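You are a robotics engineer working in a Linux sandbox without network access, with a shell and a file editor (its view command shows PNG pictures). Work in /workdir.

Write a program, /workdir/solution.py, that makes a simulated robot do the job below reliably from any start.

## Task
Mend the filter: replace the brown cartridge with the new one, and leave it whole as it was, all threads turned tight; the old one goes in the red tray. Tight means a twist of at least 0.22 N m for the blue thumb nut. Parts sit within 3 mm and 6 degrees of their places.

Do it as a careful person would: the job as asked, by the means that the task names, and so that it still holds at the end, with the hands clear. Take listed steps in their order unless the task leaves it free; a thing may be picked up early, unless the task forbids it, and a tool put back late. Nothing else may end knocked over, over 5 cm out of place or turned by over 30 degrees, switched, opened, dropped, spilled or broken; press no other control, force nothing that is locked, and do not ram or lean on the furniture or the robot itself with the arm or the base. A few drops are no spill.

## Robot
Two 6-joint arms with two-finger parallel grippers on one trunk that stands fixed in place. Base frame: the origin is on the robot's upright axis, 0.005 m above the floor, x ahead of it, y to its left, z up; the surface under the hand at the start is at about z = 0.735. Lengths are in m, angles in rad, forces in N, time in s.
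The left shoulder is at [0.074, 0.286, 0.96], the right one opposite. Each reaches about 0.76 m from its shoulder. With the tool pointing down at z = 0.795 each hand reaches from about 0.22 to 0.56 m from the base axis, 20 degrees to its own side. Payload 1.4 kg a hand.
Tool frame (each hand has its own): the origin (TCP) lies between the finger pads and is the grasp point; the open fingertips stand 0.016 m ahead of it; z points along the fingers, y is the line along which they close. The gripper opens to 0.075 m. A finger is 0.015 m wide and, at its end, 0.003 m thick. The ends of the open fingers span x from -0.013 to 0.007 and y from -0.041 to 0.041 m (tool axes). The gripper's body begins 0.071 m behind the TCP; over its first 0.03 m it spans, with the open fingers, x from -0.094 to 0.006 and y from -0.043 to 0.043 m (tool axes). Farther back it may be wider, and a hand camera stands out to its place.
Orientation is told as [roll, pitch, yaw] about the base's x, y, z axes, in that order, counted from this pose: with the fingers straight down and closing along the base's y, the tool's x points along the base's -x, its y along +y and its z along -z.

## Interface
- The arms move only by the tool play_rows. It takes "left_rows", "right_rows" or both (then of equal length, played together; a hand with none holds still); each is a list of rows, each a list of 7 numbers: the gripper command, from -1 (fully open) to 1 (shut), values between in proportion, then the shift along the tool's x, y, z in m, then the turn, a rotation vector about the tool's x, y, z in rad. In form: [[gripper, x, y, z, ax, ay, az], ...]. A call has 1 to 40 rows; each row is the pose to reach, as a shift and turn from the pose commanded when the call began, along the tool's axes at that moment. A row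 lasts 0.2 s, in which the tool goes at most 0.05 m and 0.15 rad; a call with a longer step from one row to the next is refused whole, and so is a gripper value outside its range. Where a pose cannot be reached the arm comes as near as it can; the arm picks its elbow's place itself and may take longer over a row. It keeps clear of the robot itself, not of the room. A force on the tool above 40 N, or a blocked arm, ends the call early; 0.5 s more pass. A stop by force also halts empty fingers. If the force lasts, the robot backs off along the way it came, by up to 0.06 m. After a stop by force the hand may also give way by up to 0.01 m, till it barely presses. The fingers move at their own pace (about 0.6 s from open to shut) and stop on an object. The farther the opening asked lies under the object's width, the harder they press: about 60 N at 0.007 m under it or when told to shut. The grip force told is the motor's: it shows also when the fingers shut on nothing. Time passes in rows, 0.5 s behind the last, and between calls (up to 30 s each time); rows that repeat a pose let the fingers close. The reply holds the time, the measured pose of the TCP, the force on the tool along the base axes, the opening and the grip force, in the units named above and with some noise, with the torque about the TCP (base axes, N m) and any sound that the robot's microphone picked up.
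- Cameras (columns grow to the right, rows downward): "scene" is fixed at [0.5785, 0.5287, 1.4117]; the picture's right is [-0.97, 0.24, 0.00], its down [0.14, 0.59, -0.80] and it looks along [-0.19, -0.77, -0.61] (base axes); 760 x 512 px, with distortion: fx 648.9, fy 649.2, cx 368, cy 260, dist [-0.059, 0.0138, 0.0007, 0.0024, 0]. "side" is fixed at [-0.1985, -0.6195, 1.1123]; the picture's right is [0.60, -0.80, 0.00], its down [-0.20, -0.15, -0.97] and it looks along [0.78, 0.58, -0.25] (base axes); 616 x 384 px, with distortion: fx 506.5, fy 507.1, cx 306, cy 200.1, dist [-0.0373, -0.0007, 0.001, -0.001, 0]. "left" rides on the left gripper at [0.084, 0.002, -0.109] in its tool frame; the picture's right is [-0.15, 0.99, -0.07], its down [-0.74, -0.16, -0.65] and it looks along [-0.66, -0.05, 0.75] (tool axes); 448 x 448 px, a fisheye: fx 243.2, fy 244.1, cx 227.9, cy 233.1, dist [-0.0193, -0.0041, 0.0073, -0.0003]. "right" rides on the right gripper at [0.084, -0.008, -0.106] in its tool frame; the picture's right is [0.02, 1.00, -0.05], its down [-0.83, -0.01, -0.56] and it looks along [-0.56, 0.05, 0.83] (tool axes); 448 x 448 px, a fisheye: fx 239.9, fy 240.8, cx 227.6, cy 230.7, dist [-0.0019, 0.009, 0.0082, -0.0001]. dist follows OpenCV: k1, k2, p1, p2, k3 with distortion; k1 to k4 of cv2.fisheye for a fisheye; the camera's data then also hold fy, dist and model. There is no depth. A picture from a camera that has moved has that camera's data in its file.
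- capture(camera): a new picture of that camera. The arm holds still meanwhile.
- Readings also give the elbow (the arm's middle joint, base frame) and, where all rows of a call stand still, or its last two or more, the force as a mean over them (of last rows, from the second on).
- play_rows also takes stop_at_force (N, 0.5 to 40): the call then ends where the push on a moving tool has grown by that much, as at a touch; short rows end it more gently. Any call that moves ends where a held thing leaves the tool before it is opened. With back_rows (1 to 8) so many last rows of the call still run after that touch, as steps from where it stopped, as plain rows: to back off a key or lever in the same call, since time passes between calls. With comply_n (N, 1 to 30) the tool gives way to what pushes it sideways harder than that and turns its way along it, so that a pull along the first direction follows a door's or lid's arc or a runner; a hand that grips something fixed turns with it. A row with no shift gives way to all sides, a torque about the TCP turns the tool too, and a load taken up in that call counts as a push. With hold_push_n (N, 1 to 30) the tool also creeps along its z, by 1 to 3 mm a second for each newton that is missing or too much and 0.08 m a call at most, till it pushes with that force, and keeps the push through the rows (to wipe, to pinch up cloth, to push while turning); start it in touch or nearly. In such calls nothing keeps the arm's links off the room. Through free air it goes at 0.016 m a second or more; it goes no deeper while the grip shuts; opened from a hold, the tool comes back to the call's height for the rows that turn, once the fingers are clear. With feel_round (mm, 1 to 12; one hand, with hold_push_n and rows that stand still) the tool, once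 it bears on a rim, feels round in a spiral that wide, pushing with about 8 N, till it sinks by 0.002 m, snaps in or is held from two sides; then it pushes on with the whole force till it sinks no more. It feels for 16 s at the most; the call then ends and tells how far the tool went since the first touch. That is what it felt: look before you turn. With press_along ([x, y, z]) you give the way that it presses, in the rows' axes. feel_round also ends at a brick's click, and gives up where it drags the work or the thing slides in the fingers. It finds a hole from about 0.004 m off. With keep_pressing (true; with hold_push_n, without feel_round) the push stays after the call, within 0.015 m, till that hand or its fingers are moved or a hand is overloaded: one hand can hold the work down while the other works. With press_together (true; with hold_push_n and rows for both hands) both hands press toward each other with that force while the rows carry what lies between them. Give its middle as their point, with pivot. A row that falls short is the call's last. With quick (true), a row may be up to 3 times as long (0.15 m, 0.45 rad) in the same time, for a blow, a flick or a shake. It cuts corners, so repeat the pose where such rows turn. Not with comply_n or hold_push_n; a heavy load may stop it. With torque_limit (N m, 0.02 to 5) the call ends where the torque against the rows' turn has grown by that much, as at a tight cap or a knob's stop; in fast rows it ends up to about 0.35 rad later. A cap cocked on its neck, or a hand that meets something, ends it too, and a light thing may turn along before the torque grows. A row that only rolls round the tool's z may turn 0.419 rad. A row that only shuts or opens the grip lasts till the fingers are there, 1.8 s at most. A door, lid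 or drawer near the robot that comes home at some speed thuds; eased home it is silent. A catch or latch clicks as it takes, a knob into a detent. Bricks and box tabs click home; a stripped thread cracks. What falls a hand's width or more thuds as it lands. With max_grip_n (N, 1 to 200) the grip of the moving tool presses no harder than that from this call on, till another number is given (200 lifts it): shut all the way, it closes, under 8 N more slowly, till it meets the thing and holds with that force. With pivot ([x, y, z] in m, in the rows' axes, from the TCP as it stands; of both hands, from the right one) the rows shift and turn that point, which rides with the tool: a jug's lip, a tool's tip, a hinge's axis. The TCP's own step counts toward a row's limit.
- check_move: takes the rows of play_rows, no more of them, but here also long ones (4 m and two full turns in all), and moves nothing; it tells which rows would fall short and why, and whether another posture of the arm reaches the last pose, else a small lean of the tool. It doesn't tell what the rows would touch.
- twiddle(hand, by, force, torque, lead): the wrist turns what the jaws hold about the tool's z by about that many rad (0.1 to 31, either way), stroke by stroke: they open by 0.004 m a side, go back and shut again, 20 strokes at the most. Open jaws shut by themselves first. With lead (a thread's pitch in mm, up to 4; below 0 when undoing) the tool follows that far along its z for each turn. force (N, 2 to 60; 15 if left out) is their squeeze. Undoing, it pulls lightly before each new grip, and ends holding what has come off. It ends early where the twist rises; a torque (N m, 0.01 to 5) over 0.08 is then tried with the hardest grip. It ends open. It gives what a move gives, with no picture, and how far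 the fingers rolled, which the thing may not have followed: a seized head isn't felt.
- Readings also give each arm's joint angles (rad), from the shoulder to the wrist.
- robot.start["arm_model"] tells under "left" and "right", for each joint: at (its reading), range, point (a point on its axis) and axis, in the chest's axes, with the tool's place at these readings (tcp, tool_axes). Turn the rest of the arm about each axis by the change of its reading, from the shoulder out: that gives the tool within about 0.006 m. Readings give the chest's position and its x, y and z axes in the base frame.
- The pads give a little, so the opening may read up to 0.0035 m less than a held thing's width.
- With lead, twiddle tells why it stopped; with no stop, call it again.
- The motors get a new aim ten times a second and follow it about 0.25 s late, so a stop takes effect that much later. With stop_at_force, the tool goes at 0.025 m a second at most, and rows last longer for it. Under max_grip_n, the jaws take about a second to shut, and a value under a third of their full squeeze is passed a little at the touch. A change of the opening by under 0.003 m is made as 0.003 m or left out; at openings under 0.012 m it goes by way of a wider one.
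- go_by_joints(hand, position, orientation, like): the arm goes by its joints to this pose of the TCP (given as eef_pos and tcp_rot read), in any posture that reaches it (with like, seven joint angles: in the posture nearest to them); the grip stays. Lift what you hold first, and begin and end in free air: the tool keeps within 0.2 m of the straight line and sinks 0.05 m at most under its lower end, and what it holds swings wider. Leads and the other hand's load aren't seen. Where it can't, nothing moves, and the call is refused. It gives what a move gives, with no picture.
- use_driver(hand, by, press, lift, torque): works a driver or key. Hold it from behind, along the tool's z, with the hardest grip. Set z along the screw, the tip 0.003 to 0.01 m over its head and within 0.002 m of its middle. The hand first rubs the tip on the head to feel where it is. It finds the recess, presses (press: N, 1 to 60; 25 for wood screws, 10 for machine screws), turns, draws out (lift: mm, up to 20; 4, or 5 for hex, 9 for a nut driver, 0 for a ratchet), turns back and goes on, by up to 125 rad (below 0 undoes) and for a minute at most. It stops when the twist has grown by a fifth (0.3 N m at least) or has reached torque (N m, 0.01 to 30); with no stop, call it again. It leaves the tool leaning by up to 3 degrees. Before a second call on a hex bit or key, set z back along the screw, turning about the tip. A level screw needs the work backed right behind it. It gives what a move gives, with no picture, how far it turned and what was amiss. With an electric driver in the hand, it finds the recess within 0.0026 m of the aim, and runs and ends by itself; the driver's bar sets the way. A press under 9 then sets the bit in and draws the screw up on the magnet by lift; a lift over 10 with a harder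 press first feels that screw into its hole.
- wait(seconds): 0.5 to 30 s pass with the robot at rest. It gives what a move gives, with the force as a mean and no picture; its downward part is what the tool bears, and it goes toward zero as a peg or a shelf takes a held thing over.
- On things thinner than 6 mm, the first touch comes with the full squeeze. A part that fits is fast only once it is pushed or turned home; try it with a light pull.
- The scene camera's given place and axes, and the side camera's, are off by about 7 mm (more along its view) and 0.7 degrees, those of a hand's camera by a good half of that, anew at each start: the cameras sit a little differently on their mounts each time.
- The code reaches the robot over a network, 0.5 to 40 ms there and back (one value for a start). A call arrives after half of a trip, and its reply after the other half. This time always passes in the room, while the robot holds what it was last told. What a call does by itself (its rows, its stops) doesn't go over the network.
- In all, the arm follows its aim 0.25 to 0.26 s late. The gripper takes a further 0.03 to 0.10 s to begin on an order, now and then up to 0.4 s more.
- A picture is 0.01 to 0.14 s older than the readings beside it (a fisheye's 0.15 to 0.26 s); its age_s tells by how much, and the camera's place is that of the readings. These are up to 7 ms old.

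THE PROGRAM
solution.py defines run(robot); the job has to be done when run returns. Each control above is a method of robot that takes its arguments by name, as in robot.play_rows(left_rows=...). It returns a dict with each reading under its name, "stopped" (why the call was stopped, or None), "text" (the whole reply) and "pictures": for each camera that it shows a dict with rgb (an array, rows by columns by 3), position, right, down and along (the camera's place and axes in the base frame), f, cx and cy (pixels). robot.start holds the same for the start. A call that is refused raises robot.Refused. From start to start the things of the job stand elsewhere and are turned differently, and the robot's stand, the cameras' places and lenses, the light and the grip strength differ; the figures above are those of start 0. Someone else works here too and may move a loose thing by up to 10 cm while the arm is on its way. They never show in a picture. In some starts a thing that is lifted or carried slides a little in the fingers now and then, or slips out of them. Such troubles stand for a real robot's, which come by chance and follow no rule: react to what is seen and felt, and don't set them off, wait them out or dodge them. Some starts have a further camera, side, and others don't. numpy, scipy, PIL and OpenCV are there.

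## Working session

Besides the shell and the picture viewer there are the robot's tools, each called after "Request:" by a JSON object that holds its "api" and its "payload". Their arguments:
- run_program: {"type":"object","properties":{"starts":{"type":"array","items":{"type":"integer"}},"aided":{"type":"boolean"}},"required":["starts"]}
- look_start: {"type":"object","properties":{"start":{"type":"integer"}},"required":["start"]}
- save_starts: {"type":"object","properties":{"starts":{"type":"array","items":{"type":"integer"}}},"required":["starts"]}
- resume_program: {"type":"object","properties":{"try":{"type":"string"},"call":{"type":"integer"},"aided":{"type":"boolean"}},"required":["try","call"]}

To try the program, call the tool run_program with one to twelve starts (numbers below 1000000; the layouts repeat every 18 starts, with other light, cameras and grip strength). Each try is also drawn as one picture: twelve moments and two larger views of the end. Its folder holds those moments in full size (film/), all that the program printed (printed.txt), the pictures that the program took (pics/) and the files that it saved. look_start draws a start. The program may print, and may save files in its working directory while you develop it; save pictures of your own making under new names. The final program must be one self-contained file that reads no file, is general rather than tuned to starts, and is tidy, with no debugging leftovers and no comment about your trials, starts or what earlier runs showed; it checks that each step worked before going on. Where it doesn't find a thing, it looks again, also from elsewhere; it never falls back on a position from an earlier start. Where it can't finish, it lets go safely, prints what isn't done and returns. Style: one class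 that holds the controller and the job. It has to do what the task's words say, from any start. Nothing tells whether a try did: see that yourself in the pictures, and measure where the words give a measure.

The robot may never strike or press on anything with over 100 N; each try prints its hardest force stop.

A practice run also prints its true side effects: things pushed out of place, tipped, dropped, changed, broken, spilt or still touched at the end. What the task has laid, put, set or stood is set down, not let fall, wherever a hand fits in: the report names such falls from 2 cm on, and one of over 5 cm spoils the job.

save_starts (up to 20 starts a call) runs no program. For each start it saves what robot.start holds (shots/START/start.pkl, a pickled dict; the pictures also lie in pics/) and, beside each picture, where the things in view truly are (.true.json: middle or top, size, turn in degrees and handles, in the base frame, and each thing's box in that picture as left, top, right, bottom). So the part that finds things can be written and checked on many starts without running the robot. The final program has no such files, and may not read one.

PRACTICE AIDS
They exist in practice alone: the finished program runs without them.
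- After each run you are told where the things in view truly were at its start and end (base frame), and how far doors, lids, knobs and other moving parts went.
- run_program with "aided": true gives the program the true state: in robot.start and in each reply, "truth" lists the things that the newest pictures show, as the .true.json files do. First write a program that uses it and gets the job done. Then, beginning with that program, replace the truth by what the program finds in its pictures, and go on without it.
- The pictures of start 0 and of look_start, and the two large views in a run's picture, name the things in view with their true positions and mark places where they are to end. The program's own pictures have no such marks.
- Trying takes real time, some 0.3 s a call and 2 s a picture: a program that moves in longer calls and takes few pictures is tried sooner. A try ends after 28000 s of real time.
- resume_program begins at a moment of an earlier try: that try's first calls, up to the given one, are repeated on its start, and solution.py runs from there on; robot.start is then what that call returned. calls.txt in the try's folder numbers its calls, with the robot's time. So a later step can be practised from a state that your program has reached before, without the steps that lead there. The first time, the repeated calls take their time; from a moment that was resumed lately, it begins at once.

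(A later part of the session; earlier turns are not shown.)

```bash
cd /workdir && head -c 29000 src/b_job.py
```

```text
class FilterJob:
    """Controller and job. Poses are those of the working arm, with its joint offsets put right."""

    def __init__(self, robot):
        self.robot = robot
        self.arms = {side: SimpleNamespace(side=side, bias=np.zeros(6), slack=np.zeros(6), jaws=-1.0,
                                           camera=None, camera_quality=0.0) for side in SHOULDER}
        self.arm = self.arms["left"]
        self.stack = {name: height for name, height in SEAT.items() if name != "new cartridge"}
        self.places = {}
        self.fallen = {}
        self.held = None
        self.spout = 0.0
        self.table = None
        self.read(robot.start)

    # Moving

    def read(self, reply):
        for side, arm in self.arms.items():
            axes = Rotation.from_euler("xyz", reply[side + "_tcp_rot"]).as_matrix() @ attitude(0, 0)
            arm.angles = joints_for(side, np.array(reply[side + "_eef_pos"]), axes)
            arm.position, arm.axes, _ = pose_for(side, arm.angles + arm.bias)
            arm.width = reply[side + "_gripper_width"]
            arm.twist = reply[side + "_moment"][2]

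    def play(self, poses, touching=False, trim=None, **options):
        """Plays one row per pose (None holds still) and tells whether the call was stopped.

        Each joint is led by its friction's play, or by trim where that is given. What then remains of
        the miss is taken as sag and made up for in the next move, unless the hand is touching something.
        """
        arm = self.arm
        angles, lead, aim = arm.angles, np.clip(arm.slack, -PLAY, PLAY), arm.angles + arm.slack
        origin, frame, _ = pose_for(arm.side, aim)
        rows = []
        for pose in poses:
            if pose is not None:
                goal = joints_for(arm.side, *pose) - arm.bias
                angles, lead = goal, np.clip(lead + 3 * (goal - angles), -PLAY, PLAY)
                aim = angles + (lead if trim is None else trim)
            position, axes, _ = pose_for(arm.side, aim)
            rows.append(np.r_[arm.jaws, (position - origin) @ frame, rotvec(frame.T @ axes)].tolist())
        reply = self.robot.play_rows(**{arm.side + "_rows": rows}, **options)
        self.read(reply)
        arm.slack = np.zeros(6) if reply["stopped"] else aim - arm.angles
        if not touching:
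            arm.slack = np.clip(arm.slack, -PLAY, PLAY)
        if self.held and arm.width < 0.4 * self.held.width:
            name, foot, self.held = self.held.name, self.held_foot(), None
            if name not in self.stack:
                self.places[name] = np.r_[foot[:2], self.places["filter"][2]]
            raise RuntimeError(f"the {name} slipped out of the fingers")
        return bool(reply["stopped"])

    def margin(self, position, axes):
        """How far the joints stay from their limits in this pose."""
        angles = joints_for(self.arm.side, position, axes) - np.outer([0, 1], self.arm.bias)
        return min((angles - JOINT_LOW).min(), (JOINT_HIGH - angles).min())

    def within_reach(self, position, axes):
        """These axes, leaned away from the shoulder as far as the position needs."""
        hinge = np.cross(heading(self.facing(position)), UP)
        choices = [spin(lean * hinge) @ axes for lean in np.arange(0, 0.9, 0.02)]
        return next((choice for choice in choices if self.margin(position, choice) > 0.04), axes)

    def facing(self, position):
        return bearing(position - SHOULDER[self.arm.side])

    def move(self, position, axes=None, pace=0.035, leaning=False, touching=False):
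        """Goes straight to a pose; leaning lets the tool tilt where the way is out of reach."""
        arm = self.arm
        start, frame = arm.position, arm.axes
        axes = frame if axes is None else axes
        swing = np.diff([wrap(bearing(tool[:, 1]) - np.pi / 2 - self.facing(at)) + self.facing(at)
                         for at, tool in ((start, frame), (position, axes))])[0]
        rest = rotvec(spin(-swing * UP) @ axes @ frame.T)
        shares = np.linspace(0, 1, 2 + int(max(norm(position - start) / 0.04, abs(swing) / 0.3)))[1:]
        poses = [(start, frame)]
        for share in shares:
            at, tool = start + share * (position - start), spin(share * swing * UP) @ spin(share * rest) @ frame
            before, turned = poses[-1]
            turn = rotvec((self.within_reach(at, tool) if leaning else tool) @ turned.T)
            count = int(max(norm(at - before) / pace, norm(turn) / 0.11)) + 1
            parts = np.r_[1:count, count - np.array([0.5, 0.15, 0.0] if share == 1 else [0.0])] / count
            poses += [(before + part * (at - before), spin(part * turn) @ turned) for part in parts]
        for first in range(1, len(poses), 39):
            if self.play(poses[first:first + 39] + [None], touching):
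                self.play([None] * 5, touching=True)
                raise RuntimeError("the arm met something on its way")

    def travel(self, position, axes):
        """Goes to a pose over the top of everything on the table."""
        hang = GRIPS[self.held.name].height + 0.015 if self.held else 0.02
        level = self.places["filter"][2] + FILTER_TOP + hang + 0.015
        here = self.arm.position
        if here[2] < level - 0.01:
            self.move(np.r_[here[:2], level], leaning=True)
        self.move(np.r_[position[:2], max(level, position[2])], axes, pace=0.041, leaning=True)
        if position[2] < level:
            self.move(position, axes, leaning=True)

    def set_jaws(self, width, squeeze=40):
        self.arm.jaws = float(np.clip(1 - 2 * width / OPEN, -1, 1))
        self.play([None] * 2, touching=True, max_grip_n=squeeze)

    def settle(self, goal, tolerance, tries=4):
        """Moves to the pose that goal measures, until a new measurement agrees."""
        for _ in range(tries):
            position, axes = goal()
            miss = (position - self.arm.position) * [1, 1, 0.7]
            if norm(miss) < tolerance and norm(rotvec(axes @ self.arm.axes.T)) < 0.015 + 6 * tolerance:
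                break
            self.move(position, axes, pace=0.015)
        return position, axes

    def lower(self, position, axes, depth, firmness=1.0):
        """Sinks from a pose in small steps, by depth at most; tells whether something came to bear the hand.

        The two joints with the least friction steer the held part back onto its line after each step.
        """
        arm, offset = self.arm, self.held.position / 2 if self.held else np.zeros(3)
        down = joints_for(arm.side, position - 0.005 * UP, axes) - joints_for(arm.side, position, axes)
        trim = np.clip(np.clip(arm.slack, -PLAY, PLAY) + 3 * down, -PLAY, PLAY)
        heights, push = [arm.position[2]] * 2, firmness * self.give()
        for sunk in np.arange(0.002, depth + push + 0.006, 0.002):
            self.play([(position - sunk * UP, axes)], touching=True, trim=trim)
            heights.append(arm.position[2])
            if heights[-1] - position[2] + sunk > push and heights[-3] - heights[-1] < 0.0016:
                return True
            miss = position + axes @ offset - arm.position - arm.axes @ offset
            slopes = pose_for(arm.side, arm.angles + arm.bias)[2][:2, [0, 3]]
            trim[[0, 3]] = np.clip(trim[[0, 3]] + 0.7 * np.linalg.solve(slopes, miss[:2]), -0.012, 0.012)
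        return False

    def give(self):
        """How far the aim must lie under the hand for a push of a few newtons."""
        return 0.012 * norm((self.arm.position - SHOULDER[self.arm.side])[:2])

    def rub(self, position, axes, radius):
        """Circles round a pose under a light push, so that the held part can find its way onto what it rests on."""
        middle = np.r_[position[:2], self.arm.position[2] - self.give() - 0.001]
        radii = radius * np.r_[np.linspace(0, 1, 20), np.linspace(1, 0, 8)]
        self.play([(middle + out * heading(row), axes) for row, out in enumerate(radii)] + [None], touching=True)

    def stand_by(self):
        """Takes the hand up and out to its own side."""
        arm = self.arm
        outward = 0.9 * np.sign(SHOULDER[arm.side][1])
        self.move(np.r_[arm.position[:2], max(arm.position[2], 1.0)], leaning=True)
        self.move(SHOULDER[arm.side] + 0.3 * heading(outward) + 0.07 * UP, attitude(outward, 0.3), 0.041, leaning=True)

    # Seeing

    def look(self):
        """A picture from the working hand. With open jaws it also tells how the camera sits on the gripper."""
        arm = self.arm
        view = make_view(self.robot.capture(camera=arm.side)["pictures"][arm.side])
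        if arm.camera_quality < 0.96 and arm.width > 0.07:
            position, axes, _ = pose_for(arm.side, arm.angles)
            fit = align(view, arm.width, position, axes, spread(0.005, 0.004), (14, 10, 6, 4, 2, 2))
            if fit.quality >= arm.camera_quality:
                arm.camera, arm.camera_quality = ((view.eye - fit.position) @ fit.axes, fit.axes.T @ view.axes), fit.quality
        view.eye, view.axes = arm.position + arm.axes @ arm.camera[0], arm.axes @ arm.camera[1]
        hide_gripper(view, arm.position, arm.axes, arm.width)
        return view

    def look_from(self, target, height, yaw=0.0, lean=0.3):
        """A picture of target from a pose this high above it, with it clear of the fingers."""
        yaw += self.facing(target)
        position = target + height * UP - height * np.tan(lean + 0.1) * heading(yaw)
        way = (position - SHOULDER[self.arm.side]) * [1, 1, 0]
        self.travel(position + unit(way) * (np.clip(norm(way), 0.27, 0.55) - norm(way)), attitude(yaw, lean))
        return self.look()

    def shape_of(self, name):
        return stack_shape(self.stack) if name == "filter" else SHAPES[name]

    def refine(self, view, name, position, axes, doubt, reaches=(5, 3, 2, 2)):
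        """Fits the filter or a part that is near this pose."""
        def usable(points, materials):
            return (materials == WHITE) | ((points[:, 2] > position[2] + 0.045) & (materials != BLUE))

        guesses = [(position, axes @ spin(turn * UP)) for turn in np.radians([0, 15, 30, 45] if name == "nut" else [0])]
        if name == "flask" and is_upright(axes):
            guesses = [(position + depth * unit(position - view.eye), axes) for depth in (0, 0.003, -0.003, 0.006, -0.006)]
            reaches = (2, 2, 2)
        fits = [align(view, self.shape_of(name), *guess, doubt, reaches, usable if name == "filter" else None) for guess in guesses]
        return max(fits, key=lambda fit: fit.quality)

    def spot(self, view, name, middle, radius, tilt=0.007, axes=None):
        """The fit of something that rests on the table within radius of middle, or None."""
        axes = self.fallen.get(name, np.eye(3)) if axes is None else axes
        fallen = not is_upright(axes)
        doubt = spread([0.01, 0.01, 0.003 + tilt / 4], [tilt, tilt, 0.3 if name == "nut" or fallen else 0.001])
        for position, score in search(view, self.shape_of(name), middle, radius, axes)[:3]:
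            if score < 0.25:
                break
            fit = self.refine(view, name, position, axes, doubt, (8, 5, 3, 2, 2) if name == "filter" else (4, 3, 2, 2))
            fit.score, fit.merit = score, score + fit.quality
            if fallen or name == "flask":
                if fit.merit > (1.15 if fallen else 0.88 if radius < 0.03 else 1.0):
                    return fit
            elif fit.quality > (0.55 if name == "filter" or radius < 0.03 else 0.7):
                return fit
        return None

    def locate(self, name, view=None):
        """Where the filter or a part on the table stands now; if it has gone, it is sought from above."""
        view, known = view or self.look(), self.places[name]
        fit = self.spot(view, name, known, 0.02)
        if fit is None or name == "flask" and fit.merit < 1.2:
            farther = self.spot(view, name, known, 0.13)
            fit = farther if fit is None or farther and farther.merit > fit.merit else fit
        for yaw in (0.0, 0.6, -0.6):
            fit = fit or self.spot(self.look_from(known, 0.3, yaw), name, known, 0.16)
        if fit is None:
            raise RuntimeError(f"the {name} is not to be seen")
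        self.places[name] = fit.position
        return fit

    def sight(self, name):
        """The pose of a part that is on the filter or on the table."""
        if name not in self.stack:
            return self.locate(name)
        view = self.look()
        base = self.locate("filter", view)
        seat = SimpleNamespace(position=base.position + self.stack[name] * base.axes[:, 2], axes=base.axes, rise=0.0)
        if name == "flask":
            return seat
        doubt = spread([0.0006, 0.0006, 0.004], [0.007, 0.007, 0.3 if name == "nut" else 0.001])
        fit = self.refine(view, name, seat.position + (name == "nut") * 0.003 * UP, np.eye(3), doubt)
        fit.rise = (fit.position - seat.position)[2]
        return fit if fit.quality > 0.5 or name == "nut" else seat

    def watch(self, view):
        """Measures how far the held part has slid or swung in the fingers since they closed."""
        arm, held = self.arm, self.held
        if held.name in self.fallen:
            return
        shape, hinge = SHAPES[held.name], arm.axes[:, 1]
        pads = arm.position + arm.axes @ GRIPS[held.name].point
        hang, axes = arm.position + arm.axes @ held.first[0] - pads, arm.axes @ held.first[1]
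        lever = np.block([[np.eye(3), np.cross(np.eye(3), hang).T], [np.zeros((3, 3)), np.eye(3)]])
        play = 0.0004 if held.name == "flask" else 0.001
        doubt = lever @ spread([0.0004, play, 0.002], [0.02, 0.006, 0.03], spin(bearing(hinge) * UP)) @ lever.T
        guesses = [(slide, swing) for slide in (0.0, 0.003, 0.006, 0.009) for swing in (0.0, 0.06, -0.06)]
        best, merit = None, 0.5
        for slide, swing in guesses:
            if merit > 0.85:
                break
            turn = spin(swing * hinge)
            fit = align(view, shape, pads + turn @ (hang - slide * axes[:, 2]), turn @ axes, doubt,
                        (2, 2, 2) if held.name == "flask" else (4, 3, 2, 2))
            if fit.quality - 0.12 * bool(slide or swing) > merit:
                best, merit = fit, fit.quality - 0.12 * bool(slide or swing)
        if best:
            held.position, held.axes = (best.position - arm.position) @ arm.axes, arm.axes.T @ best.axes

    def calibrate(self, name):
        """Learns the offsets of the joint readings from several views of one upright thing."""
        arm = self.arm
        doubt = np.diag(np.repeat([0.015, 0.06, 0.1], 3) ** 2)
        tilt, sightings = 0.07, []
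        for height, yaw, lean in ((0.3, 0, 0.3), (0.26, 0.8, 0.35), (0.24, 0.5, 0.05), (0.24, -0.5, 0.05),
                                  (0.26, -0.8, 0.35), (0.24, 0, 0.5)):
            view = self.look_from(self.places[name], height, yaw, lean)
            fit = self.spot(view, name, self.places[name], 0.13, tilt)
            if fit is None:
                continue
            miss = np.r_[self.places[name] - fit.position, np.cross(fit.axes[:, 2], UP)[:2]]
            if norm(miss[:2]) > 0.02:
                doubt[6:8, 6:8] += 0.01 * np.eye(2)
            shift, turn = np.split(pose_for(arm.side, arm.angles + arm.bias)[2], 2)
            slopes = np.block([[shift + np.cross(turn.T, fit.position - arm.position).T, -np.eye(3)], [turn[:2], np.zeros((2, 3))]])
            noise = 2 * np.linalg.inv(fit.knowledge + 100 * np.eye(6)) + spread(0.0015, 0.004)
            gain = doubt @ slopes.T @ np.linalg.inv(slopes @ doubt @ slopes.T + noise[:5, :5])
            doubt = doubt - gain @ slopes @ doubt
            arm.bias, self.places[name] = arm.bias + gain[:6] @ miss, self.places[name] + gain[6:] @ miss
            arm.position, arm.axes, _ = pose_for(arm.side, arm.angles + arm.bias)
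            sightings.append((view, fit))
        if len(sightings) < 3:
            raise RuntimeError(f"the {name} is not to be seen clearly")
        arm.camera_quality = 1.0
        return sightings

    def find_filter(self):
        """Looks over the table with both hands, and sets the nearer arm to work."""
        found = []
        for yaw in (0.0, -0.6, 0.6):
            for self.arm in self.arms.values():
                shoulder = SHOULDER[self.arm.side]
                self.move(shoulder + [0.29, -0.1 * shoulder[1], 0.09], attitude(yaw * np.sign(shoulder[1]), 0.35), leaning=True)
                found.append(self.spot(self.look(), "filter", shoulder + [0.4, 0.0, -0.225], 0.45, 0.07))
            found = [fit for fit in found if fit and fit.quality > 0.65]
            if found:
                break
        else:
            raise RuntimeError("the filter is not to be seen")
        self.places["filter"] = max(found, key=lambda fit: fit.matched.sum()).position
        near, self.arm = sorted(self.arms.values(), key=lambda arm: norm(self.places["filter"] - SHOULDER[arm.side]))
        self.stand_by()
        self.arm = near

    def survey(self):
        """Finds the filter, its spout, the new cartridge, the tray and the bare table between them."""
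        self.find_filter()
        sightings = self.calibrate("filter")
        self.spout = spout_direction(sightings)
        middle, shoulder = self.places["filter"], SHOULDER[self.arm.side]
        views, cartridges, trays = [view for view, _ in sightings[2:]], [], []
        for index, (swing, out) in enumerate(((0.6, 0.33), (0, 0.33), (-0.6, 0.33), (-0.4, 0.48), (0.4, 0.48), (1.0, 0.36), (-1.0, 0.36))):
            yaw = self.facing(middle) + swing
            self.travel(np.r_[shoulder[:2], middle[2] + 0.3] + out * heading(yaw), attitude(yaw, 0.45))
            views.append(self.look())
            cartridge, tray = self.spot(views[-1], "new cartridge", middle, 0.45), red_tray(views[-1], middle, 0.8)
            if cartridge and cartridge.score > 0.55 and norm(cartridge.position - middle) > 0.07:
                cartridges.append((cartridge.score, cartridge.position))
            if tray is not None:
                trays.append((-norm(tray - views[-1].eye), tray))
            if index >= 2 and cartridges and trays and min(most_seen(cartridges, 0.02)[0], most_seen(trays, 0.05)[0]) > 1:
                break
        if not cartridges or not trays:
            raise RuntimeError("the red tray is not to be seen" if cartridges else "the new cartridge is not to be seen")
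        self.places["new cartridge"], self.places["tray"] = most_seen(cartridges, 0.02)[1], most_seen(trays, 0.05)[1]
        self.table = bare_table(views, middle, np.array([middle, self.places["tray"]]))

    # Planning

    def posts(self, without):
        """Everything on the table but this part, as upright posts."""
        base = self.places["filter"]
        posts = [(*base[:2], 0.066, base[2] + 0.03)]
        posts += [(*(base + out * heading(self.spout))[:2], 0.005, base[2] + high + 0.005) for out, high in SPOUT[3:]]
        if without not in self.stack:
            posts.append((*base[:2], 0.03, base[2] + FILTER_TOP))
        for name, place in self.places.items():
            if name == "tray" and without != "old cartridge":
                posts.append((*place[:2], 0.1, place[2] + 0.03))
            elif name in SHAPES and name != without:
                posts.append((*place[:2], max(0.022, GRIPS[name].width / 2), place[2] + length_of(name)))
        return np.array(posts)

    def at_rod(self, foot):
        return norm((foot - self.places["filter"])[:2]) < 0.025

    def grip_pose(self, name, foot, yaw, lean):
        axes = attitude(yaw, lean)
        return foot + GRIPS[name].height * UP - axes @ GRIPS[name].point, axes

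    def best_yaw(self, name, foot, leans, yaws=None, offset=np.zeros(3), aside=0.0):
        """The cost and the yaw of the best way to hold a part whose foot is here, at one lean or at each of several.

        The offset, which turns with the hand, is that from the part's usual grip; aside turns the yaw that is liked best.
        """
        base = self.places["filter"]
        on_rod = self.at_rod(foot)
        posts = self.posts(name)
        posts = posts[norm(posts[:, :2] - foot[:2]) > 0.02]
        rise = base[2] + ROD_TOP + 0.015 - foot[2] if on_rod else 0.03
        points = gripper_points(min(OPEN, GRIPS[name].width + 0.018))
        ahead, choices = self.facing(foot), []
        for yaw in ahead + (np.radians(np.arange(-100, 101, 10)) if yaws is None else wrap(yaws - ahead)):
            poses = [self.grip_pose(name, foot + spin(yaw * UP) @ offset, yaw, lean) for lean in np.atleast_1d(leans)]
            margin = min(self.margin(position + lift * UP, axes) for position, axes in poses for lift in (0, rise))
            hand = np.vstack([position + points @ axes.T for position, axes in poses])
            gap = min(clearance(hand, posts), hand[:, 0].min() - 0.165)
            cost = 0.25 * abs(yaw - ahead - aside) + 5 * max(0.15 - margin, 0) + 60 * max(0.04 - margin, 0)
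            choices.append((cost + 60 * max((0.012 if on_rod else 0.025) - gap, 0) + 600 * max(0.005 - gap, 0), yaw))
        return min(choices)

    def best_grip(self, name, foot, goal=None, aside=0.0):
        """Cost, yaw and lean for taking a part at foot, so that it can also be stood at goal."""
        choices = []
        for lean in np.radians(np.arange(-15, 56 if GRIPS[name].height > 0.05 else 36, 5)):
            cost, yaw = self.best_yaw(name, foot, lean, aside=aside)
            if goal is not None:
                cost += self.best_yaw(name, goal, lean)[0]
            choices.append((cost + abs(lean - 0.12), yaw, lean))
        return min(choices)

    def free_spot(self, name, leans, wish, offset=np.zeros(3)):
        """A place on bare table, near wish, where the hand has room to stand this part, and the yaw for it."""
        grid, room = (array.reshape(-1, *array.shape[2:]) for array in self.table)
        out = norm((grid - SHOULDER[self.arm.side])[:, :2])
        cost = norm(grid - wish) + 1.5 * np.maximum(abs(out - 0.39) - 0.04, 0) + 6 * np.maximum(0.075 - room, 0)
        for other, place in self.places.items():
            apart = {"filter": 0.15, "tray": 0.15}.get(other, 0.14 if name == "flask" and "cartridge" in other else 0.08)
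            cost += 20 * np.maximum(apart - norm((grid - place)[:, :2]), 0)
        cost[room < 0.04] = np.inf
        choices = []
        while np.isfinite(cost.min()) and len(choices) < 30:
            spot = grid[cost.argmin()]
            effort, yaw = self.best_yaw(name, spot, leans, offset=offset)
            choices.append((cost.min() + 0.3 * effort, spot, yaw))
            cost[norm(grid - spot) < 0.035] = np.inf
        if not choices:
            raise RuntimeError(f"there is no room on the table for the {name}")
        return min(choices, key=lambda choice: choice[0])[1:]

    # Handling

    def held_lean(self):
        """The lean of the tool at which the held part is upright."""
        return np.arctan2(-self.held.axes[0, 2], -self.held.axes[2, 2])

    def held_foot(self):
        return self.arm.position + self.arm.axes @ self.held.position

    def carry_pose(self, foot, yaw):
        axes = attitude(yaw, self.held_lean())
        return foot - axes @ self.held.position, axes

    def close_on(self, name, yaw, lean, heights):
        """Comes down over a part by sight, through these heights, and grips it. Tells whether it is held."""
        arm, grip = self.arm, GRIPS[name]
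        part = None

        def goal():
            nonlocal part
            if height > 0.01 or name not in self.fallen:
                part = self.sight(name)
            foot, yaws = as_if_upright(name, part), grip_yaws(name, part.axes)
            square = yaw if yaws is None else yaw + min(wrap(yaws - yaw), key=abs)
            if square != yaw and name not in self.stack:
                costs = [self.best_yaw(name, foot, lean, np.array([choice]))[0] for choice in (yaw, square)]
                square = yaw if costs[1] > costs[0] + 2 else square
            position, axes = self.grip_pose(name, foot + height * UP, square, lean)
            if norm((position - arm.position)[:2]) > 0.012 + height / 2:
                raise LookupError
            return position, axes

        try:
            for height in heights:
                self.settle(goal, 0.0012 + height / 8, tries=1 if height else 4)
        except LookupError:
            return False
        self.set_jaws(0.0, grip.squeeze)
        if abs(arm.width - grip.width) > 0.004:
            self.play([None] * 4, touching=True)
        if abs(arm.width - grip.width) > 0.004:
            self.set_jaws(grip.width + 0.018)
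            return False
        first = (part.position - arm.position) @ arm.axes * [1, 0, 1], arm.axes.T @ part.axes
        self.held = SimpleNamespace(name=name, width=arm.width, first=first, position=first[0], axes=first[1])
        return True

    def let_go(self):
        name, self.held = self.held.name, None
        self.play([(self.arm.position, self.arm.axes)], touching=True)
        self.set_jaws(GRIPS[name].width + 0.018)

    def take(self, name, goal=None):
        """Takes a part off the rod or off the table, in a grip that suits its goal."""
        arm = self.arm
        if name == "nut" and name in self.stack:
            self.unscrew()
        for aside in (0.0, 0.0, 0.5, -0.5):
            if self.held:
                break
            foot = self.places["filter"] + self.stack[name] * UP if name in self.stack else self.places[name]
            _, yaw, lean = self.best_grip(name, foot, goal, aside)
            arm.jaws = max(-1.0, 1 - 2 * (GRIPS[name].width + 0.018) / OPEN)
            clear = max(0.045, self.places["filter"][2] + ROD_TOP + 0.025 - foot[2] - GRIPS[name].height) if name in self.stack else 0.045
            self.travel(*self.grip_pose(name, foot + clear * UP, yaw, lean))
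            self.close_on(name, yaw, lean, (0.022, 0.008, 0.0))
        if not self.held:
            raise RuntimeError(f"the {name} could not be gripped")
        self.lift()
        self.watch(self.look())

    def lift(self):
        """Raises the held part gently off the table, or off the rod."""
        self.stack.pop(self.held.name, None)
        self.places.pop(self.held.name, None)
        rise = ROD_TOP + 0.012 - self.rod_height() if self.at_rod(self.held_foot()) else 0.025
        position, axes = self.arm.position, self.arm.axes
        self.move(position + 0.006 * UP, axes, pace=0.002, touching=True)
        self.move(position + max(rise, 0.006) * UP, axes, pace=0.008, touching=True)

    def stand(self, foot, yaw):
        """Stands the held part here, by touch, and lifts the hand off it."""
        name = self.held.name
        if norm((self.held_foot() - foot)[:2]) > 0.03:
            self.travel(*self.carry_pose(foot + 0.04 * UP, yaw))
        self.watch(self.look())
        pose = self.carry_pose(foot + 0.008 * UP, yaw)
        self.move(*pose, pace=0.012)
        if not self.lower(*pose, 0.025):
            raise RuntimeError(f"nothing bears the {name} where it was to stand")
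        self.places[name] = self.held_foot()
        self.let_go()
        self.move(self.arm.position + 0.04 * UP, pace=0.015, leaning=True)

    def park(self):
        name = self.held.name
        self.stand(*self.free_spot(name, self.held_lean(), self.places["filter"]))
        self.locate(name)

    def over_rod(self, height, yaw, nudge=(0.0, 0.0)):
        """The pose that holds the part's foot this high on the rod's axis, from a new picture."""
        view = self.look()
        if height > ROD_TOP or GRIPS[self.held.name].height < 0.05:
            self.watch(view)
        if self.held.name != "flask":
            _, pixels, _, _ = trace(view, SHAPES[self.held.name], self.held_foot(), self.arm.axes @ self.held.axes)
            hull = cv2.convexHull(pixels.round().astype(np.int32))
            cv2.fillConvexPoly(view.clear, hull, 0)
            cv2.polylines(view.clear, [hull], True, 0, 5)
        base = self.locate("filter", view)
        return self.carry_pose(base.position + height * base.axes[:, 2] + spin(yaw * UP) @ [*nudge, 0.0], yaw)

    def thread_on(self, yaw, seat):
        """Slides the held part down the rod to this height; where it stays caught, it starts anew a little aside."""
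        arm, name = self.arm, self.held.name
        catch = CATCH.get(name, ROD_TOP)
        for nudge in 0.0015 * np.array([(0, 0), (0, 0), (-1, 0), (1, 0), (0, 1), (0, -1)]):
            self.travel(*self.carry_pose(self.places["filter"] + (ROD_TOP + 0.025) * UP, yaw))
            self.settle(lambda: self.over_rod(ROD_TOP + 0.016, yaw), 0.003)
            for height in (0.125, 0.08):
                if height > catch:
                    self.settle(lambda: self.over_rod(height, yaw), 0.003, tries=2)
            pose = self.settle(lambda: self.over_rod(catch + 0.009, yaw, nudge), 0.0015, tri
```

```bash
cd /workdir && tail -c +28400 src/b_job.py
```

```text
        arm, name = self.arm, self.held.name
        catch = CATCH.get(name, ROD_TOP)
        for nudge in 0.0015 * np.array([(0, 0), (0, 0), (-1, 0), (1, 0), (0, 1), (0, -1)]):
            self.travel(*self.carry_pose(self.places["filter"] + (ROD_TOP + 0.025) * UP, yaw))
            self.settle(lambda: self.over_rod(ROD_TOP + 0.016, yaw), 0.003)
            for height in (0.125, 0.08):
                if height > catch:
                    self.settle(lambda: self.over_rod(height, yaw), 0.003, tries=2)
            pose = self.settle(lambda: self.over_rod(catch + 0.009, yaw, nudge), 0.0015, tries=3)
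            for radius in (0.0025, 0.004, 0.0):
                self.lower(np.r_[pose[0][:2], arm.position[2]], pose[1], self.rod_height() - seat + 0.004)
                pose = self.over_rod(seat, yaw, nudge)
                if self.rod_height() < seat + SEATED_WITHIN.get(name, 0.007):
                    return
                if radius:
                    self.rub(*pose, radius)
            self.lift()
        raise RuntimeError(f"the {name} does not go down the rod")

    def rod_height(self):
        return (self.held_foot() - self.places["filter"])[2]

    def mount(self):
        """Puts the held part in its place on the filter."""
        name = self.held.name
        if name == "nut":
            self.screw_on()
        else:
            self.thread_on(self.best_yaw(name, self.places["filter"] + SEAT[name] * UP, self.held_lean())[1], SEAT[name])
            self.let_go()
            self.stack[name] = SEAT[name]
        self.move(np.r_[self.arm.position[:2], self.places["filter"][2] + FILTER_TOP + 0.025], pace=0.015, leaning=True)
        if name == "flask":
            self.feel_on_rod(name)
        if self.stack[name] > SEAT[name] or self.sight(name).rise > 0.003:
            raise RuntimeError(f"the {name} does not sit down in its place")

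    def find_tray(self):
        for yaw in (None, 0.0, 0.6, -0.6):
            view = self.look() if yaw is None else self.look_from(self.places["tray"], 0.3, yaw, 0.45)
            tray = red_tray(view, self.places["tray"], 0.24)
            if tray is not None:
                self.places["tray"] = tray
                return tray
        raise RuntimeError("the red tray is not to be seen")

    def discard(self):
        """Stands the held cartridge in the tray, or where the other arm can take it if the tray is too far."""
        name = self.held.name
        for _ in range(4):
            tray = self.places["tray"]
            cost, yaw = self.best_yaw(name, tray, self.held_lean())
            if cost > 1.5:
                self.stand(*self.free_spot(name, self.held_lean(), np.array([0.36, 0.0, tray[2]])))
                return
            self.travel(*self.carry_pose(tray + 0.13 * UP, yaw))
            if norm(self.find_tray() - tray) < 0.025:
                self.move(*self.carry_pose(self.places["tray"] + 0.045 * UP, yaw), leaning=True)
                self.stand(self.places["tray"] + 0.006 * UP, yaw)
                self.move(self.arm.position + 0.09 * UP, leaning=True)
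                if norm((self.find_tray() - self.places[name])[:2]) > IN_TRAY:
                    raise RuntimeError(f"the {name} is not in the tray")
                return
        raise RuntimeError("the red tray does not stay in one place")

    # The nut

    def stroke_range(self):
        """The lean and the lowest and highest yaw at which the hand can turn the nut."""
        foot = self.places["filter"] + (THREAD_TOP + 0.015) * UP
        ahead, choices = self.facing(foot), []
        for lean in np.radians(np.arange(0, 36, 5)):
            yaws = ahead + np.radians(np.arange(-105, 106, 5))
            good = np.array([self.margin(*self.grip_pose("nut", foot, yaw, lean)) > 0.06 for yaw in yaws])
            for run_of_yaws in np.split(yaws, np.flatnonzero(~good)):
                run_of_yaws = run_of_yaws[np.isin(run_of_yaws, yaws[good])]
                if len(run_of_yaws) > 12:
                    choices.append((min(np.ptp(run_of_yaws), 3.3) - 3 * lean, lean, run_of_yaws[0], run_of_yaws[-1]))
        if not choices:
            raise RuntimeError("the nut is out of reach")
        return max(choices)[1:]

    def tool_yaw(self):
        ahead = self.facing(self.arm.position)
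        return ahead + wrap(bearing(self.arm.axes[:, 1]) - np.pi / 2 - ahead)

    def twist(self, angle, rise=0.0, pace=0.3, press=0.0, **options):
        """Turns the hand about the nut's upright axis; tells whether it was stopped."""
        arm = self.arm
        hub = arm.position + arm.axes @ GRIPS["nut"].point
        if self.held:
            hub = self.held_foot()
        shares = np.linspace(0, 1, int(abs(angle) / pace) + 2)[1:]
        poses = [(hub + spin(share * angle * UP) @ (arm.position - hub) + (share * rise - press) * UP,
                  spin(share * angle * UP) @ arm.axes) for share in shares]
        return self.play(poses + [None], touching=bool(self.held), quick=pace > 0.12, **options)

    def grip_nut(self, yaw, lean):
        """Grips the nut on the rod, with the hand near this yaw."""
        for attempt in range(4):
            foot = self.places["filter"] + THREAD_TOP * UP
            if attempt == 0 and norm(self.arm.position - foot) < 0.04:
                self.twist(yaw - self.tool_yaw(), pace=0.36)
                heights = (0.0,)
            else:
                self.arm.jaws = 1 - 2 * (GRIPS["nut"].width + 0.018) / OPEN
                self.travel(*self.grip_pose("nut", foot + 0.04 * UP, yaw, lean))
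                heights = (0.022, 0.008, 0.0)
            if self.close_on("nut", yaw, lean, heights):
                return
        raise RuntimeError("the nut could not be gripped")

    def nut_is_free(self):
        """Tries the held nut with a light pull."""
        position, axes = self.arm.position, self.arm.axes
        pull = 0.004 + 0.013 * norm((position - SHOULDER[self.arm.side])[:2])
        self.play([(position + share * pull * UP, axes) for share in (0.3, 0.7, 1.0)], touching=True)
        return self.arm.position[2] - position[2] > 0.004

    def unscrew(self):
        lean, low, high = self.stroke_range()
        start = low + np.pi / 6
        for stroke in range(50):
            self.grip_nut(start, lean)
            angle = high - self.tool_yaw()
            self.twist(angle, PITCH * angle / (2 * np.pi), press=0.0 if stroke else 1.5 * self.give())
            if self.nut_is_free():
                return
            start = low + (self.tool_yaw() - low) % (np.pi / 3)
            self.let_go()
        raise RuntimeError("the nut does not come off")

    def screw_on(self):
        lean, low, high = self.stroke_range()
        for _ in range(4):
            self.thread_on(high, THREAD_TOP)
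            self.twist(low - self.tool_yaw(), pace=0.2, press=0.003, torque_limit=0.15)
            if not self.nut_is_free():
                break
        else:
            raise RuntimeError("the nut does not take the thread")
        self.stack["nut"] = SEAT["nut"]
        self.run_down(lean, low, high)

    def run_down(self, lean, low, high):
        """Turns the nut down stroke by stroke until it is tight."""
        drags = [0.05]
        for _ in range(50):
            start = high - (high - self.tool_yaw()) % (np.pi / 3)
            self.let_go()
            self.grip_nut(start, lean)
            angle = low - self.tool_yaw()
            if not self.twist(angle, PITCH * angle / (2 * np.pi), pace=0.2, press=self.give(), torque_limit=0.1):
                drags.append(self.arm.twist)
            elif self.tighten(low, np.median(drags)):
                self.let_go()
                return
        raise RuntimeError("the nut does not get tight")

    def tighten(self, low, drag):
        """Turns the nut on in small steps, pressing the base to the table; tells whether the twist grew firm."""
        twists = []
        while self.tool_yaw() > low and len(twists) < 40:
            self.twist(-0.05 - 0.1 * max(twists + [0.0]), pace=0.11, press=2.5 * self.give())
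            twists.append(self.arm.twist - drag)
            firm = len(twists) >= 3 and np.mean(twists[-3:]) > FIRM
            base_turns_along = len(twists) >= 8 and np.mean(twists[-8:-4]) > TIGHT + 0.1 < np.mean(twists[-4:])
            if firm or base_turns_along:
                return True
        return False

    # Mishaps

    def feel_on_rod(self, name):
        """Feels beside the rod for the top of a part; if it is there, it is noted in the stack at that height."""
        arm, length = self.arm, length_of(name)
        highest = CATCH.get(name, THREAD_TOP if name == "nut" else SEAT[name])
        _, yaw, lean = self.best_grip(name, self.places["filter"] + SEAT[name] * UP)
        axes = attitude(yaw, lean)
        tips = axes[:, 2] * 0.016 - 0.006 * abs(np.sin(lean)) * UP
        arm.jaws = 1 - 1.3 * GRIPS[name].width / OPEN
        self.travel(self.places["filter"] + (FILTER_TOP + 0.02) * UP - tips, axes)
        for height in (FILTER_TOP + 0.01, highest + length + 0.012):
            pose = self.settle(lambda: (self.locate("filter").position + height * UP - tips, axes), 0.002, tries=3)
        if self.lower(*pose, highest - SEAT[name] + 0.016, firmness=2.0):
            foot = (arm.position + tips - self.places["filter"])[2] - length
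            if foot > SEAT[name] - 0.005:
                self.stack[name] = foot if foot > SEAT[name] + 0.006 else SEAT[name]
                self.places.pop(name, None)
        self.move(arm.position + 0.02 * UP, pace=0.01, touching=True)

    def spot_any(self, views, name, middle, radius):
        """The fits, one a view, for the way of resting that suits a part best; None if there is none."""
        choices = []
        for axes, foot in resting_poses(name):
            fits = [self.spot(view, name, middle + foot, radius, axes=axes) for view in views]
            if all(fits):
                on_base = norm((middle_of(name, fits[0]) - self.places["filter"])[:2]) < 0.065
                if on_base == (middle[2] > self.places["filter"][2] + 0.013):
                    choices.append(fits)
        return max(choices, key=lambda fits: sum(fit.merit for fit in fits), default=None)

    def seek(self, name):
        """Looks for a part that has fallen or been knocked over, and notes where and how it rests."""
        base, length = self.places["filter"], length_of(name)
        fell = np.r_[self.places[name][:2], base[2]]
        for yaw, radius in ((0.0, 0.16), (0.6, 0.24), (-0.6, 0.32), (0.0, 0.4)):
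            view = self.look_from(fell, 0.28, yaw)
            for middle, extent in ((fell, radius), (base + BASE[-1][6] * UP, 0.06)):
                fits = self.spot_any([view], name, middle, extent)
                if fits:
                    middle = np.r_[middle_of(name, fits[0])[:2], middle[2]]
                    views = [self.look_from(middle, 0.22, turn) for turn in (yaw - 0.4, yaw + 0.4)]
                    fits = self.spot_any(views, name, middle, 0.025)
                if not fits:
                    continue
                foot, axes = fits[-1].position, fits[-1].axes
                sense = (middle - fell) @ axes[:, 2]
                if name == "flask":
                    sense = sum(flask_tint(seen, fit.position + length * fit.axes[:, 2], fit.axes)
                                - flask_tint(seen, fit.position, fit.axes) for seen, fit in zip(views, fits))
                if is_lying(axes) and name != "nut" and sense < 0:
                    foot, axes = foot + length * axes[:, 2], spin(np.pi * UP) @ axes
                self.places[name] = foot
                self.fallen = {} if is_upright(axes) else {name: axes}
                return
        raise RuntimeError(f"the {name} is lost")

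    def turn_over(self, name):
        """Turns a fallen part upright, or as far that way as the wrist goes; where it cannot, it lays it somewhere better."""
        arm, grip = self.arm, GRIPS[name]
        part = SimpleNamespace(position=self.places[name], axes=self.fallen[name])
        foot, yaws = as_if_upright(name, part), grip_yaws(name, part.axes)
        if yaws is None:
            raise RuntimeError(f"the {name} lies upside down")
        choices = []
        for yaw, leans in zip(yaws, 3 * QUARTER_TURNS[grip.height > 0.05]):
            first, last = np.array(leans) * min(1.0, np.arccos(part.axes[2, 2]) / np.ptp(leans))
            cost, turned = self.best_yaw(name, foot, first, np.array([yaw]))
            choices.append((cost, turned, first, first, last))
            for lean, askew in product((0.0, 0.2, 0.4, 0.6), (0.0, 0.25, -0.25, 0.5, -0.5)):
                cost, turned = self.best_yaw(name, foot, lean, np.array([yaw + askew]))
                choices.append((cost + 2 + lean + 6 * abs(askew), turned, lean, first, last))
        _, yaw, lean, first, last = min(choices)
        arm.jaws = max(-1.0, 1 - 2 * (grip.width + 0.022) / OPEN)
        self.travel(*self.grip_pose(name, foot + 0.07 * UP, yaw, lean))
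        if not self.close_on(name, yaw, lean, (0.045, 0.025, 0.012, 0.0)):
            return
        held, turns = self.held, lean == first
        stands = turns and is_lying(part.axes)
        middle, held.axes = middle_of(name, held), attitude(0.0, last if turns else lean).T
        held.position = middle - (length_of(name) if stands else grip.width) / 2 * held.axes[:, 2]
        self.lift()
        offset = (grip.point - held.position) @ held.axes - grip.height * UP
        spot, yaw = self.free_spot(name, last if stands else [self.held_lean(), first], self.places["filter"], offset)
        self.travel(*self.carry_pose(spot + 0.04 * UP, yaw))
        self.stand(spot, yaw)
        if not stands:
            self.places[name] += np.sign(first) * length_of(name) / 2 * heading(yaw)

    def recover(self, name):
        """Frees the hand after a mishap, and brings a part that has got away back to where it can be taken."""
        if self.held and name not in self.stack:
            self.lift()
            self.stand(*self.free_spot(name, self.held_lean(), self.places["filter"]))
        else:
            self.held = None
            self.set_jaws(GRIPS[name].width + 0.018)
            self.move(self.arm.position + 0.02 * UP, pace=0.01, leaning=True)
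        if name not in self.stack and self.at_rod(self.places[name]):
            self.feel_on_rod(name)
        if name in self.stack:
            return
        for _ in range(6):
            self.seek(name)
            if not self.fallen:
                return
            self.turn_over(name)
        raise RuntimeError(f"the {name} could not be stood upright")

    def withdraw(self):
        """Sets down whatever is still held, and takes the hand clear."""
        with suppress(RuntimeError, self.robot.Refused):
            if self.held and self.held.name not in self.stack:
                self.lift()
                self.park()
            elif self.held:
                self.let_go()
            self.stand_by()

    # The job

    def shift(self, name, put, goal=None):
        """Takes a part and puts it down; after a mishap it begins anew."""
        for attempt in range(ATTEMPTS):
            try:
                if attempt:
                    self.recover(name)
                if not self.held:
                    self.take(name, goal)
                put()
                return
            except (RuntimeError, self.robot.Refused) as trouble:
                if attempt == ATTEMPTS - 1:
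                    raise
                print(f"Trying again, because {trouble}.")

    def throw_out(self):
        name = "old cartridge"
        foot = self.places["filter"] + SEAT[name] * UP
        direct = self.best_grip(name, foot, self.places["tray"])[0] < self.best_grip(name, foot)[0] + 1.2
        self.shift(name, self.discard, self.places["tray"] if direct else None)
        if norm((self.places[name] - self.places["tray"])[:2]) > IN_TRAY:
            first, places = self.arm, dict(self.places)
            self.stand_by()
            self.arm = next(arm for arm in self.arms.values() if arm is not first)
            self.calibrate(name)
            offset = self.places[name] - places[name]
            self.places = {other: place + offset for other, place in places.items()}
            self.shift(name, self.discard, self.places["tray"])
            self.stand_by()
            self.arm, self.places = first, {other: place - offset for other, place in self.places.items()}

    def steps(self):
        yield "find the things", self.survey
        for name in ("nut", "washer", "flask", "plate"):
            yield f"take off the {name}", lambda name=name: self.shift(name, self.park)
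        yield "put the old cartridge in the tray", self.throw_out
        for name in ("new cartridge", "plate", "flask", "washer", "nut"):
            yield f"fit the {name}", lambda name=name: self.shift(name, self.mount, self.places["filter"] + SEAT[name] * UP)

    def run(self):
        steps = list(self.steps())
        try:
            while steps:
                steps[0][1]()
                del steps[0]
            print("The filter is mended and the old cartridge is in the tray.")
        except (RuntimeError, self.robot.Refused) as trouble:
            print(f"Stopped, because {trouble}. Not done: " + "; ".join(label for label, _ in steps) + ".")
        self.withdraw()


def run(robot):
    FilterJob(robot).run()
```

```bash
cd /workdir && cat dev/build.sh dev/tail.py dev/ed.py dev/t16.py dev/t17.py dev/t14.py; ls; ls runs* | tail -20
```

```text
#!/bin/bash
cd /workdir; cat src/a_core.py src/b_job.py > solution.py
if [ "$1" != clean ]; then cat dev/tail.py "$@" >> solution.py; fi
python3 -c "import ast;ast.parse(open('solution.py').read())"


# ---- development logging
import pickle as _pk, functools as _ft, time as _tm, traceback as _tb
_F=open('dbg.txt','w'); _S=SimpleNamespace(n=0,t=0,depth=0,truth={},looks=[],plays=[],job=None,rep=None,states={},t0=_tm.time())
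_NM={'brown cartridge':'old cartridge','new cartridge':'new cartridge','orange pressure plate':'plate','clear flask':'flask','black sealing washer':'washer','blue thumb nut':'nut','white filter base':'filter','red tray':'tray'}
def _f(x):
    if isinstance(x,np.ndarray): return '['+' '.join('%.1f'%(v*1000) for v in x)+']' if x.ndim==1 and len(x)<8 else 'M'
    if isinstance(x,(float,np.floating)): return '%.3f'%x
    if isinstance(x,tuple): return '('+' '.join(map(_f,x))+')'
    if isinstance(x,SimpleNamespace): return ' '.join(k[0]+'='+_f(getattr(x,k)) for k in('position','quality','score','rise') if hasattr(x,k))+(' tilt'+_f(np.degrees(x.axes[:2,2])/1000) if hasattr(x,'quality') else '')
    if callable(x) or isinstance(x,list): return '.'
    return str(x)
def note(*a): print('%d %.0f'%(_S.n,_S.t),' '*_S.depth+' '.join(map(_f,a)),file=_F,flush=True)
def _tr(n):
    t=_S.truth.get(n); return '' if not t else '<%s %s z%s y%s t%s>'%(n,t['centre'][:2],t['foot_top_z'],t['yaw'],t['tilt'])
class _Robot:
    def __init__(s,r): s.r=r; s.start=r.start; s.Refused=r.Refused; s.got(r.start)
    def got(s,rep):
        for t in rep.get('truth') or []: _S.truth[_NM.get(t['name'],t['name'])]=t
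        if 'left_eef_pos' in rep: _S.rep=rep; _S.t=rep['time_s']
    def __getattr__(s,name):
        def f(**kw):
            _S.kw=kw; rep=getattr(s.r,name)(**kw); _S.n+=1; s.got(rep)
            if name=='capture': _S.pic=dict(rep['pictures'][kw['camera']]); _S.pic['rgb']=cv2.imencode('.png',_S.pic['rgb'])[1]
            if rep.get('stopped'): note('STOPPED',rep['stopped'])
            for k in rep:
                if 'sound' in k or 'hear' in k: note('SOUND',k,str(rep[k]))
            return rep
        return f
_QUIET={'at_rod','read','margin','within_reach','facing','shape_of','refine','give','rod_height','posts','grip_pose','best_yaw','held_lean','held_foot','carry_pose','tool_yaw','steps','look_from','settle','move','travel','locate','held_pose'}
def _wrap(name,fn):
    @_ft.wraps(fn)
    def g(self,*a,**k):
        arm=self.arm
        if name=='play':
            b=(arm.angles,arm.slack)
            try: r=fn(self,*a,**k)
            finally:
                o,fr,_=pose_for(arm.side,b[0]+b[1]); _S.plays.append((_S.n,arm.side,b,[joints_for(arm.side,o+fr@x[1:4],fr@spin(x[4:])) for x in _S.kw[arm.side+'_rows']],arm.angles,(len(a)>1 and a[1]) or k.get('touching',False),_S.rep[arm.side+'_force']))
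                p=a[0][-1]; note('.play',len(a[0]),arm.position,*(['miss',arm.position-p[0],np.degrees(rotvec(arm.axes@p[1].T))/1000] if p is not None else []),'w',arm.width*1000,'F',str(_S.rep[arm.side+'_force']),'Mz',arm.twist)
            return r
        if name=='look':
            r=fn(self); h=self.held
            _S.looks.append(dict(n=_S.n,pic=_S.pic,eye=r.eye,axes=r.axes,tool=(arm.position,arm.axes,arm.width),truth=dict(_S.truth),stack=dict(self.stack),held=h and dict(vars(h)),places=dict(self.places),fits=[]))
            r.rec=_S.looks[-1]; return r
        if name in('spot','sight','watch','over_rod'):
            r=fn(self,*a,**k); h=self.held
            if name=='watch': note('watch',h.name,h.position,'lean',np.degrees(self.held_lean()),_tr(h.name))
            elif name=='over_rod': note('over_rod',a[0],'err',arm.position-r[0],'foot',self.held_foot()-self.places['filter'],_tr(h.name))
            elif 'axes' not in k: n=a[1] if name=='spot' else a[0]; note(name,n,r,_tr(n))
            return r
        note('>',name,*a,*k.values()); _S.depth+=1
        if _S.depth<=3 and name!='run': _S.states.setdefault(_S.n,_pk.dumps({k:v for k,v in vars(self).items() if k!='robot'}))
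        try: r=fn(self,*a,**k)
        except BaseException as e: note('!',name,repr(e)); raise
        finally: _S.depth-=1
        if r is not None and name!='calibrate': note('<',name,*(r if isinstance(r,list) else [r]))
        if name=='lower' and not self.held: note('FELT',(arm.position+arm.axes[:,2]*0.016-self.places['filter'])[2]*1000-6*norm(arm.axes[:2,2]))
        if name=='seek': note('SEEK',a[0],self.places[a[0]],self.fallen.get(a[0],np.eye(3))[:,2]/10,_tr(a[0]))
        if name=='calibrate': note('bias',np.degrees(arm.bias)/1000,'cam',arm.camera[0])
        if name=='survey': note('SURVEY',arm.side,'spout',np.degrees(self.spout),*[x for n,p in self.places.items() for x in(n,p,_tr(n))]); _pk.dump(self.table,open('table.pkl','wb'))
        return r
    return g
for _n,_fn in list(vars(FilterJob).items()):
    if callable(_fn) and not _n.startswith('_') and _n not in _QUIET: setattr(FilterJob,_n,_wrap(_n,_fn))
_align=align
def align(view,shape,*a,**k):
    r=_align(view,shape,*a,**k)
    if hasattr(view,'rec'): view.rec['fits'].append((next((n for n in SHAPES if SHAPES[n] is shape),'filter'),dict(vars(r))))
    return r
def _resume(job,run,n):
    vars(job).update(_pk.loads(_pk.load(open('/workdir/runs/%s/states.pkl'%run,'rb'))[n])); job.read(job.robot.start); _S.n=n; job.stack={k:SEAT[k] for k in job.stack} if isinstance(job.stack,list) else job.stack
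def _main(job): job.run()
def run(robot):
    job=FilterJob(_Robot(robot))
    try: _main(job)
    except Exception: note(_tb.format_exc()); print('CRASH',_tb.format_exc()[-300:])
    finally: note('END real',_tm.time()-_S.t0); _pk.dump(_S.looks,open('looks.pkl','wb')); _pk.dump(_S.plays,open('plays.pkl','wb')); _pk.dump(_S.states,open('states.pkl','wb'))
import re
class Ed:
    def __init__(s,f): s.f='/workdir/src/'+f; s.s=open(s.f).read()
    def r(s,a,b):
        assert s.s.count(a)==1,(s.s.count(a),a); s.s=s.s.replace(a,b); s.save()
    def fn(s,name,new):
        m=re.search(r'^( *)def '+name+r'\(.*?(?=\n+\1(def |# )|\n\n\n|\n*\Z)',s.s,re.S|re.M); assert m,name
        s.s=s.s[:m.start()]+new.strip('\n')+s.s[m.end():]; s.save()
    def save(s): open(s.f,'w').write(s.s)
C=Ed('a_core.py'); J=Ed('b_job.py')
from t14 import *
def tryit(L,slides,swings,pushes=(0,)):
    v=view(L); h=L['held']; P,A,_=L['tool']; name=h['name']; shape=SHAPES[name]; hinge=A[:,1]
    pads=P+A@GRIPS[name].point; hang=P+A@h['first'][0]-pads; axes=A@h['first'][1]
    lever = np.block([[np.eye(3), np.cross(np.eye(3), hang).T], [np.zeros((3, 3)), np.eye(3)]])
    doubt = lever @ spread([0.0004, 0.0004 if name=='flask' else 0.001, 0.002], [0.02, 0.006, 0.03], spin(bearing(hinge) * UP)) @ lever.T
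    o=[]
    for sl in slides:
      for sw in swings:
        for pu in pushes:
            t=spin(sw*hinge); f=align(v,shape,pads+t@(hang-sl*axes[:,2]+pu*np.cross(hinge,axes[:,2])),t@axes,doubt,(2,2,2) if name=='flask' else (4,3,2,2))
            ax=A.T@f.axes; o.append((f.quality,sl*1000,sw,pu*1000,*((f.position-P)@A*1000),np.degrees(np.arctan2(-ax[0,2],-ax[2,2]))))
    return np.array(sorted(o,reverse=True))
if __name__=='__main__':
    np.set_printoptions(suppress=True,precision=2,linewidth=150)
    for L in load('025_start106'):
        if L['n'] in(588,607): print(tryit(L,(0,.003,.006,.009),np.arange(-.5,.51,.1))[:5])
    # slides seen in all runs
    for s,run in runs().items():
        done=set()
        for L in load(run):
            h=L['held']
            if not h: continue
            q=max([f['quality'] for k,f in L['fits'] if k==h['name']] or [-1])
            if q<0: continue
            d=(h['position']-h['first'][0])*1000; t=L['truth'].get(h['name'],{}).get('tilt')
            key=(h['name'],tuple(h['first'][0]))
            if (norm(d)>3.5 or q<0.5) and key not in done:
                done.add(key); print(run,L['n'],h['name'],'q%.2f'%q,d.round(1),'swing %.1f'%np.degrees(rotvec(h['axes']@h['first'][1].T)[1]),'true tilt',t)
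from t14 import *
import re
def cases():
  for s,run in runs().items():
    txt=open('/workdir/runs/%s/dbg.txt'%run).read().split('\n'); Ls=load(run)
    if any('DROP flask' in l for l in txt): continue
    on=[L for L in Ls if 'flask' in L['places']]
    held=[L for L in Ls if L['held'] and L['held']['name']=='flask' and 'new cartridge' in L['stack']]
    if not held: continue
    H=held[-1]; first=[L for L in held if np.allclose(L['held']['first'][0],H['held']['first'][0])]
    B=[L for L in on if L['n']<first[0]['n']][-1]
    l=[l for l in txt if l.startswith('%d '%H['n']) and 'over_rod 0.026' in l]
    if not l: continue
    err=np.array(re.search(r'err \[(.*?)\]',l[0])[1].split(),float)
    yield s,run,on[0],B,first,err
if __name__=='__main__':
  for s,run,A,B,first,err in cases():
    H=first[-1]; yaw=bearing(H['tool'][1][:,1])-np.pi/2; f=max([f for k,f in B['fits'] if k=='flask'],key=lambda f:f['quality']); y2=bearing(B['tool'][1][:,1])-np.pi/2
    fm=lambda v:' '.join('%5.1f'%x for x in v)
    print('%3d'%s,'err',fm(spin(-yaw*UP)@err),'| fit-parked',fm(1000*spin(-y2*UP)@(f['position']-A['places']['flask'])),'| parked-filter z %.1f'%(1000*(A['places']['flask']-A['places']['filter'])[2]),'q %.2f near %.1f'%(f['quality'],f['matched'][:26].mean()),'slid',fm(1000*(H['held']['position']-H['held']['first'][0])[[0,2]]))
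from t7 import *
import glob,os,json
TR={}
for s in range(18):
    for f in glob.glob('/workdir/shots/%d/pics/*.true.json'%s)+glob.glob('/workdir/shots/%d/pics/*.true.json'%(s+18)):
        d=json.load(open(f)); d=d if isinstance(d,list) else next(v for v in d.values() if isinstance(v,list))
        for t in d:
            if t['name'] in('scrap','red tray'): TR[s]=np.array(t.get('centre') or t.get('top'))
def runs():
    seen={}
    for r in sorted(glob.glob('/workdir/runs/*')):
        if os.path.exists(r+'/looks.pkl') and '> survey' in open(r+'/dbg.txt').read(3000) and int(os.path.basename(r)[:3])>=14: seen[int(r.split('start')[1])]=os.path.basename(r)
    return seen
if __name__=='__main__':
  for s,run in runs().items():
    c=TR[s%18].copy(); o=[]
    for L in load(run)[8:15]:
        v=view(L); c[2]=L['places']['filter'][2]+0.022
        g=level_grid(c,0.13,0.005); p=project(v,g); d=norm(g-c); ok=sample(v.clear,p)>0.9; col=sample(v.log,p)
        if ok[d<0.07].mean()>0.9:
            a,b=(np.median(col[m&ok],axis=0) for m in(d<0.05,d>0.115)); o.append([a[0]-a[1],a[1]-a[2],b[0]-b[1],b[1]-b[2]])
    print(run,np.mean(o,axis=0).round(2),len(o))
dev
pics
runs
shots
solution.py
src
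src_v017
src_v022
start0
022_start28
022_start32
022_start33
022_start34
022_start35
022_start36
023_start28
024_start23
025_start100
025_start101
025_start102
025_start103
025_start104
025_start105
025_start106
025_start107
025_start108
025_start109
025_start110
025_start111
```

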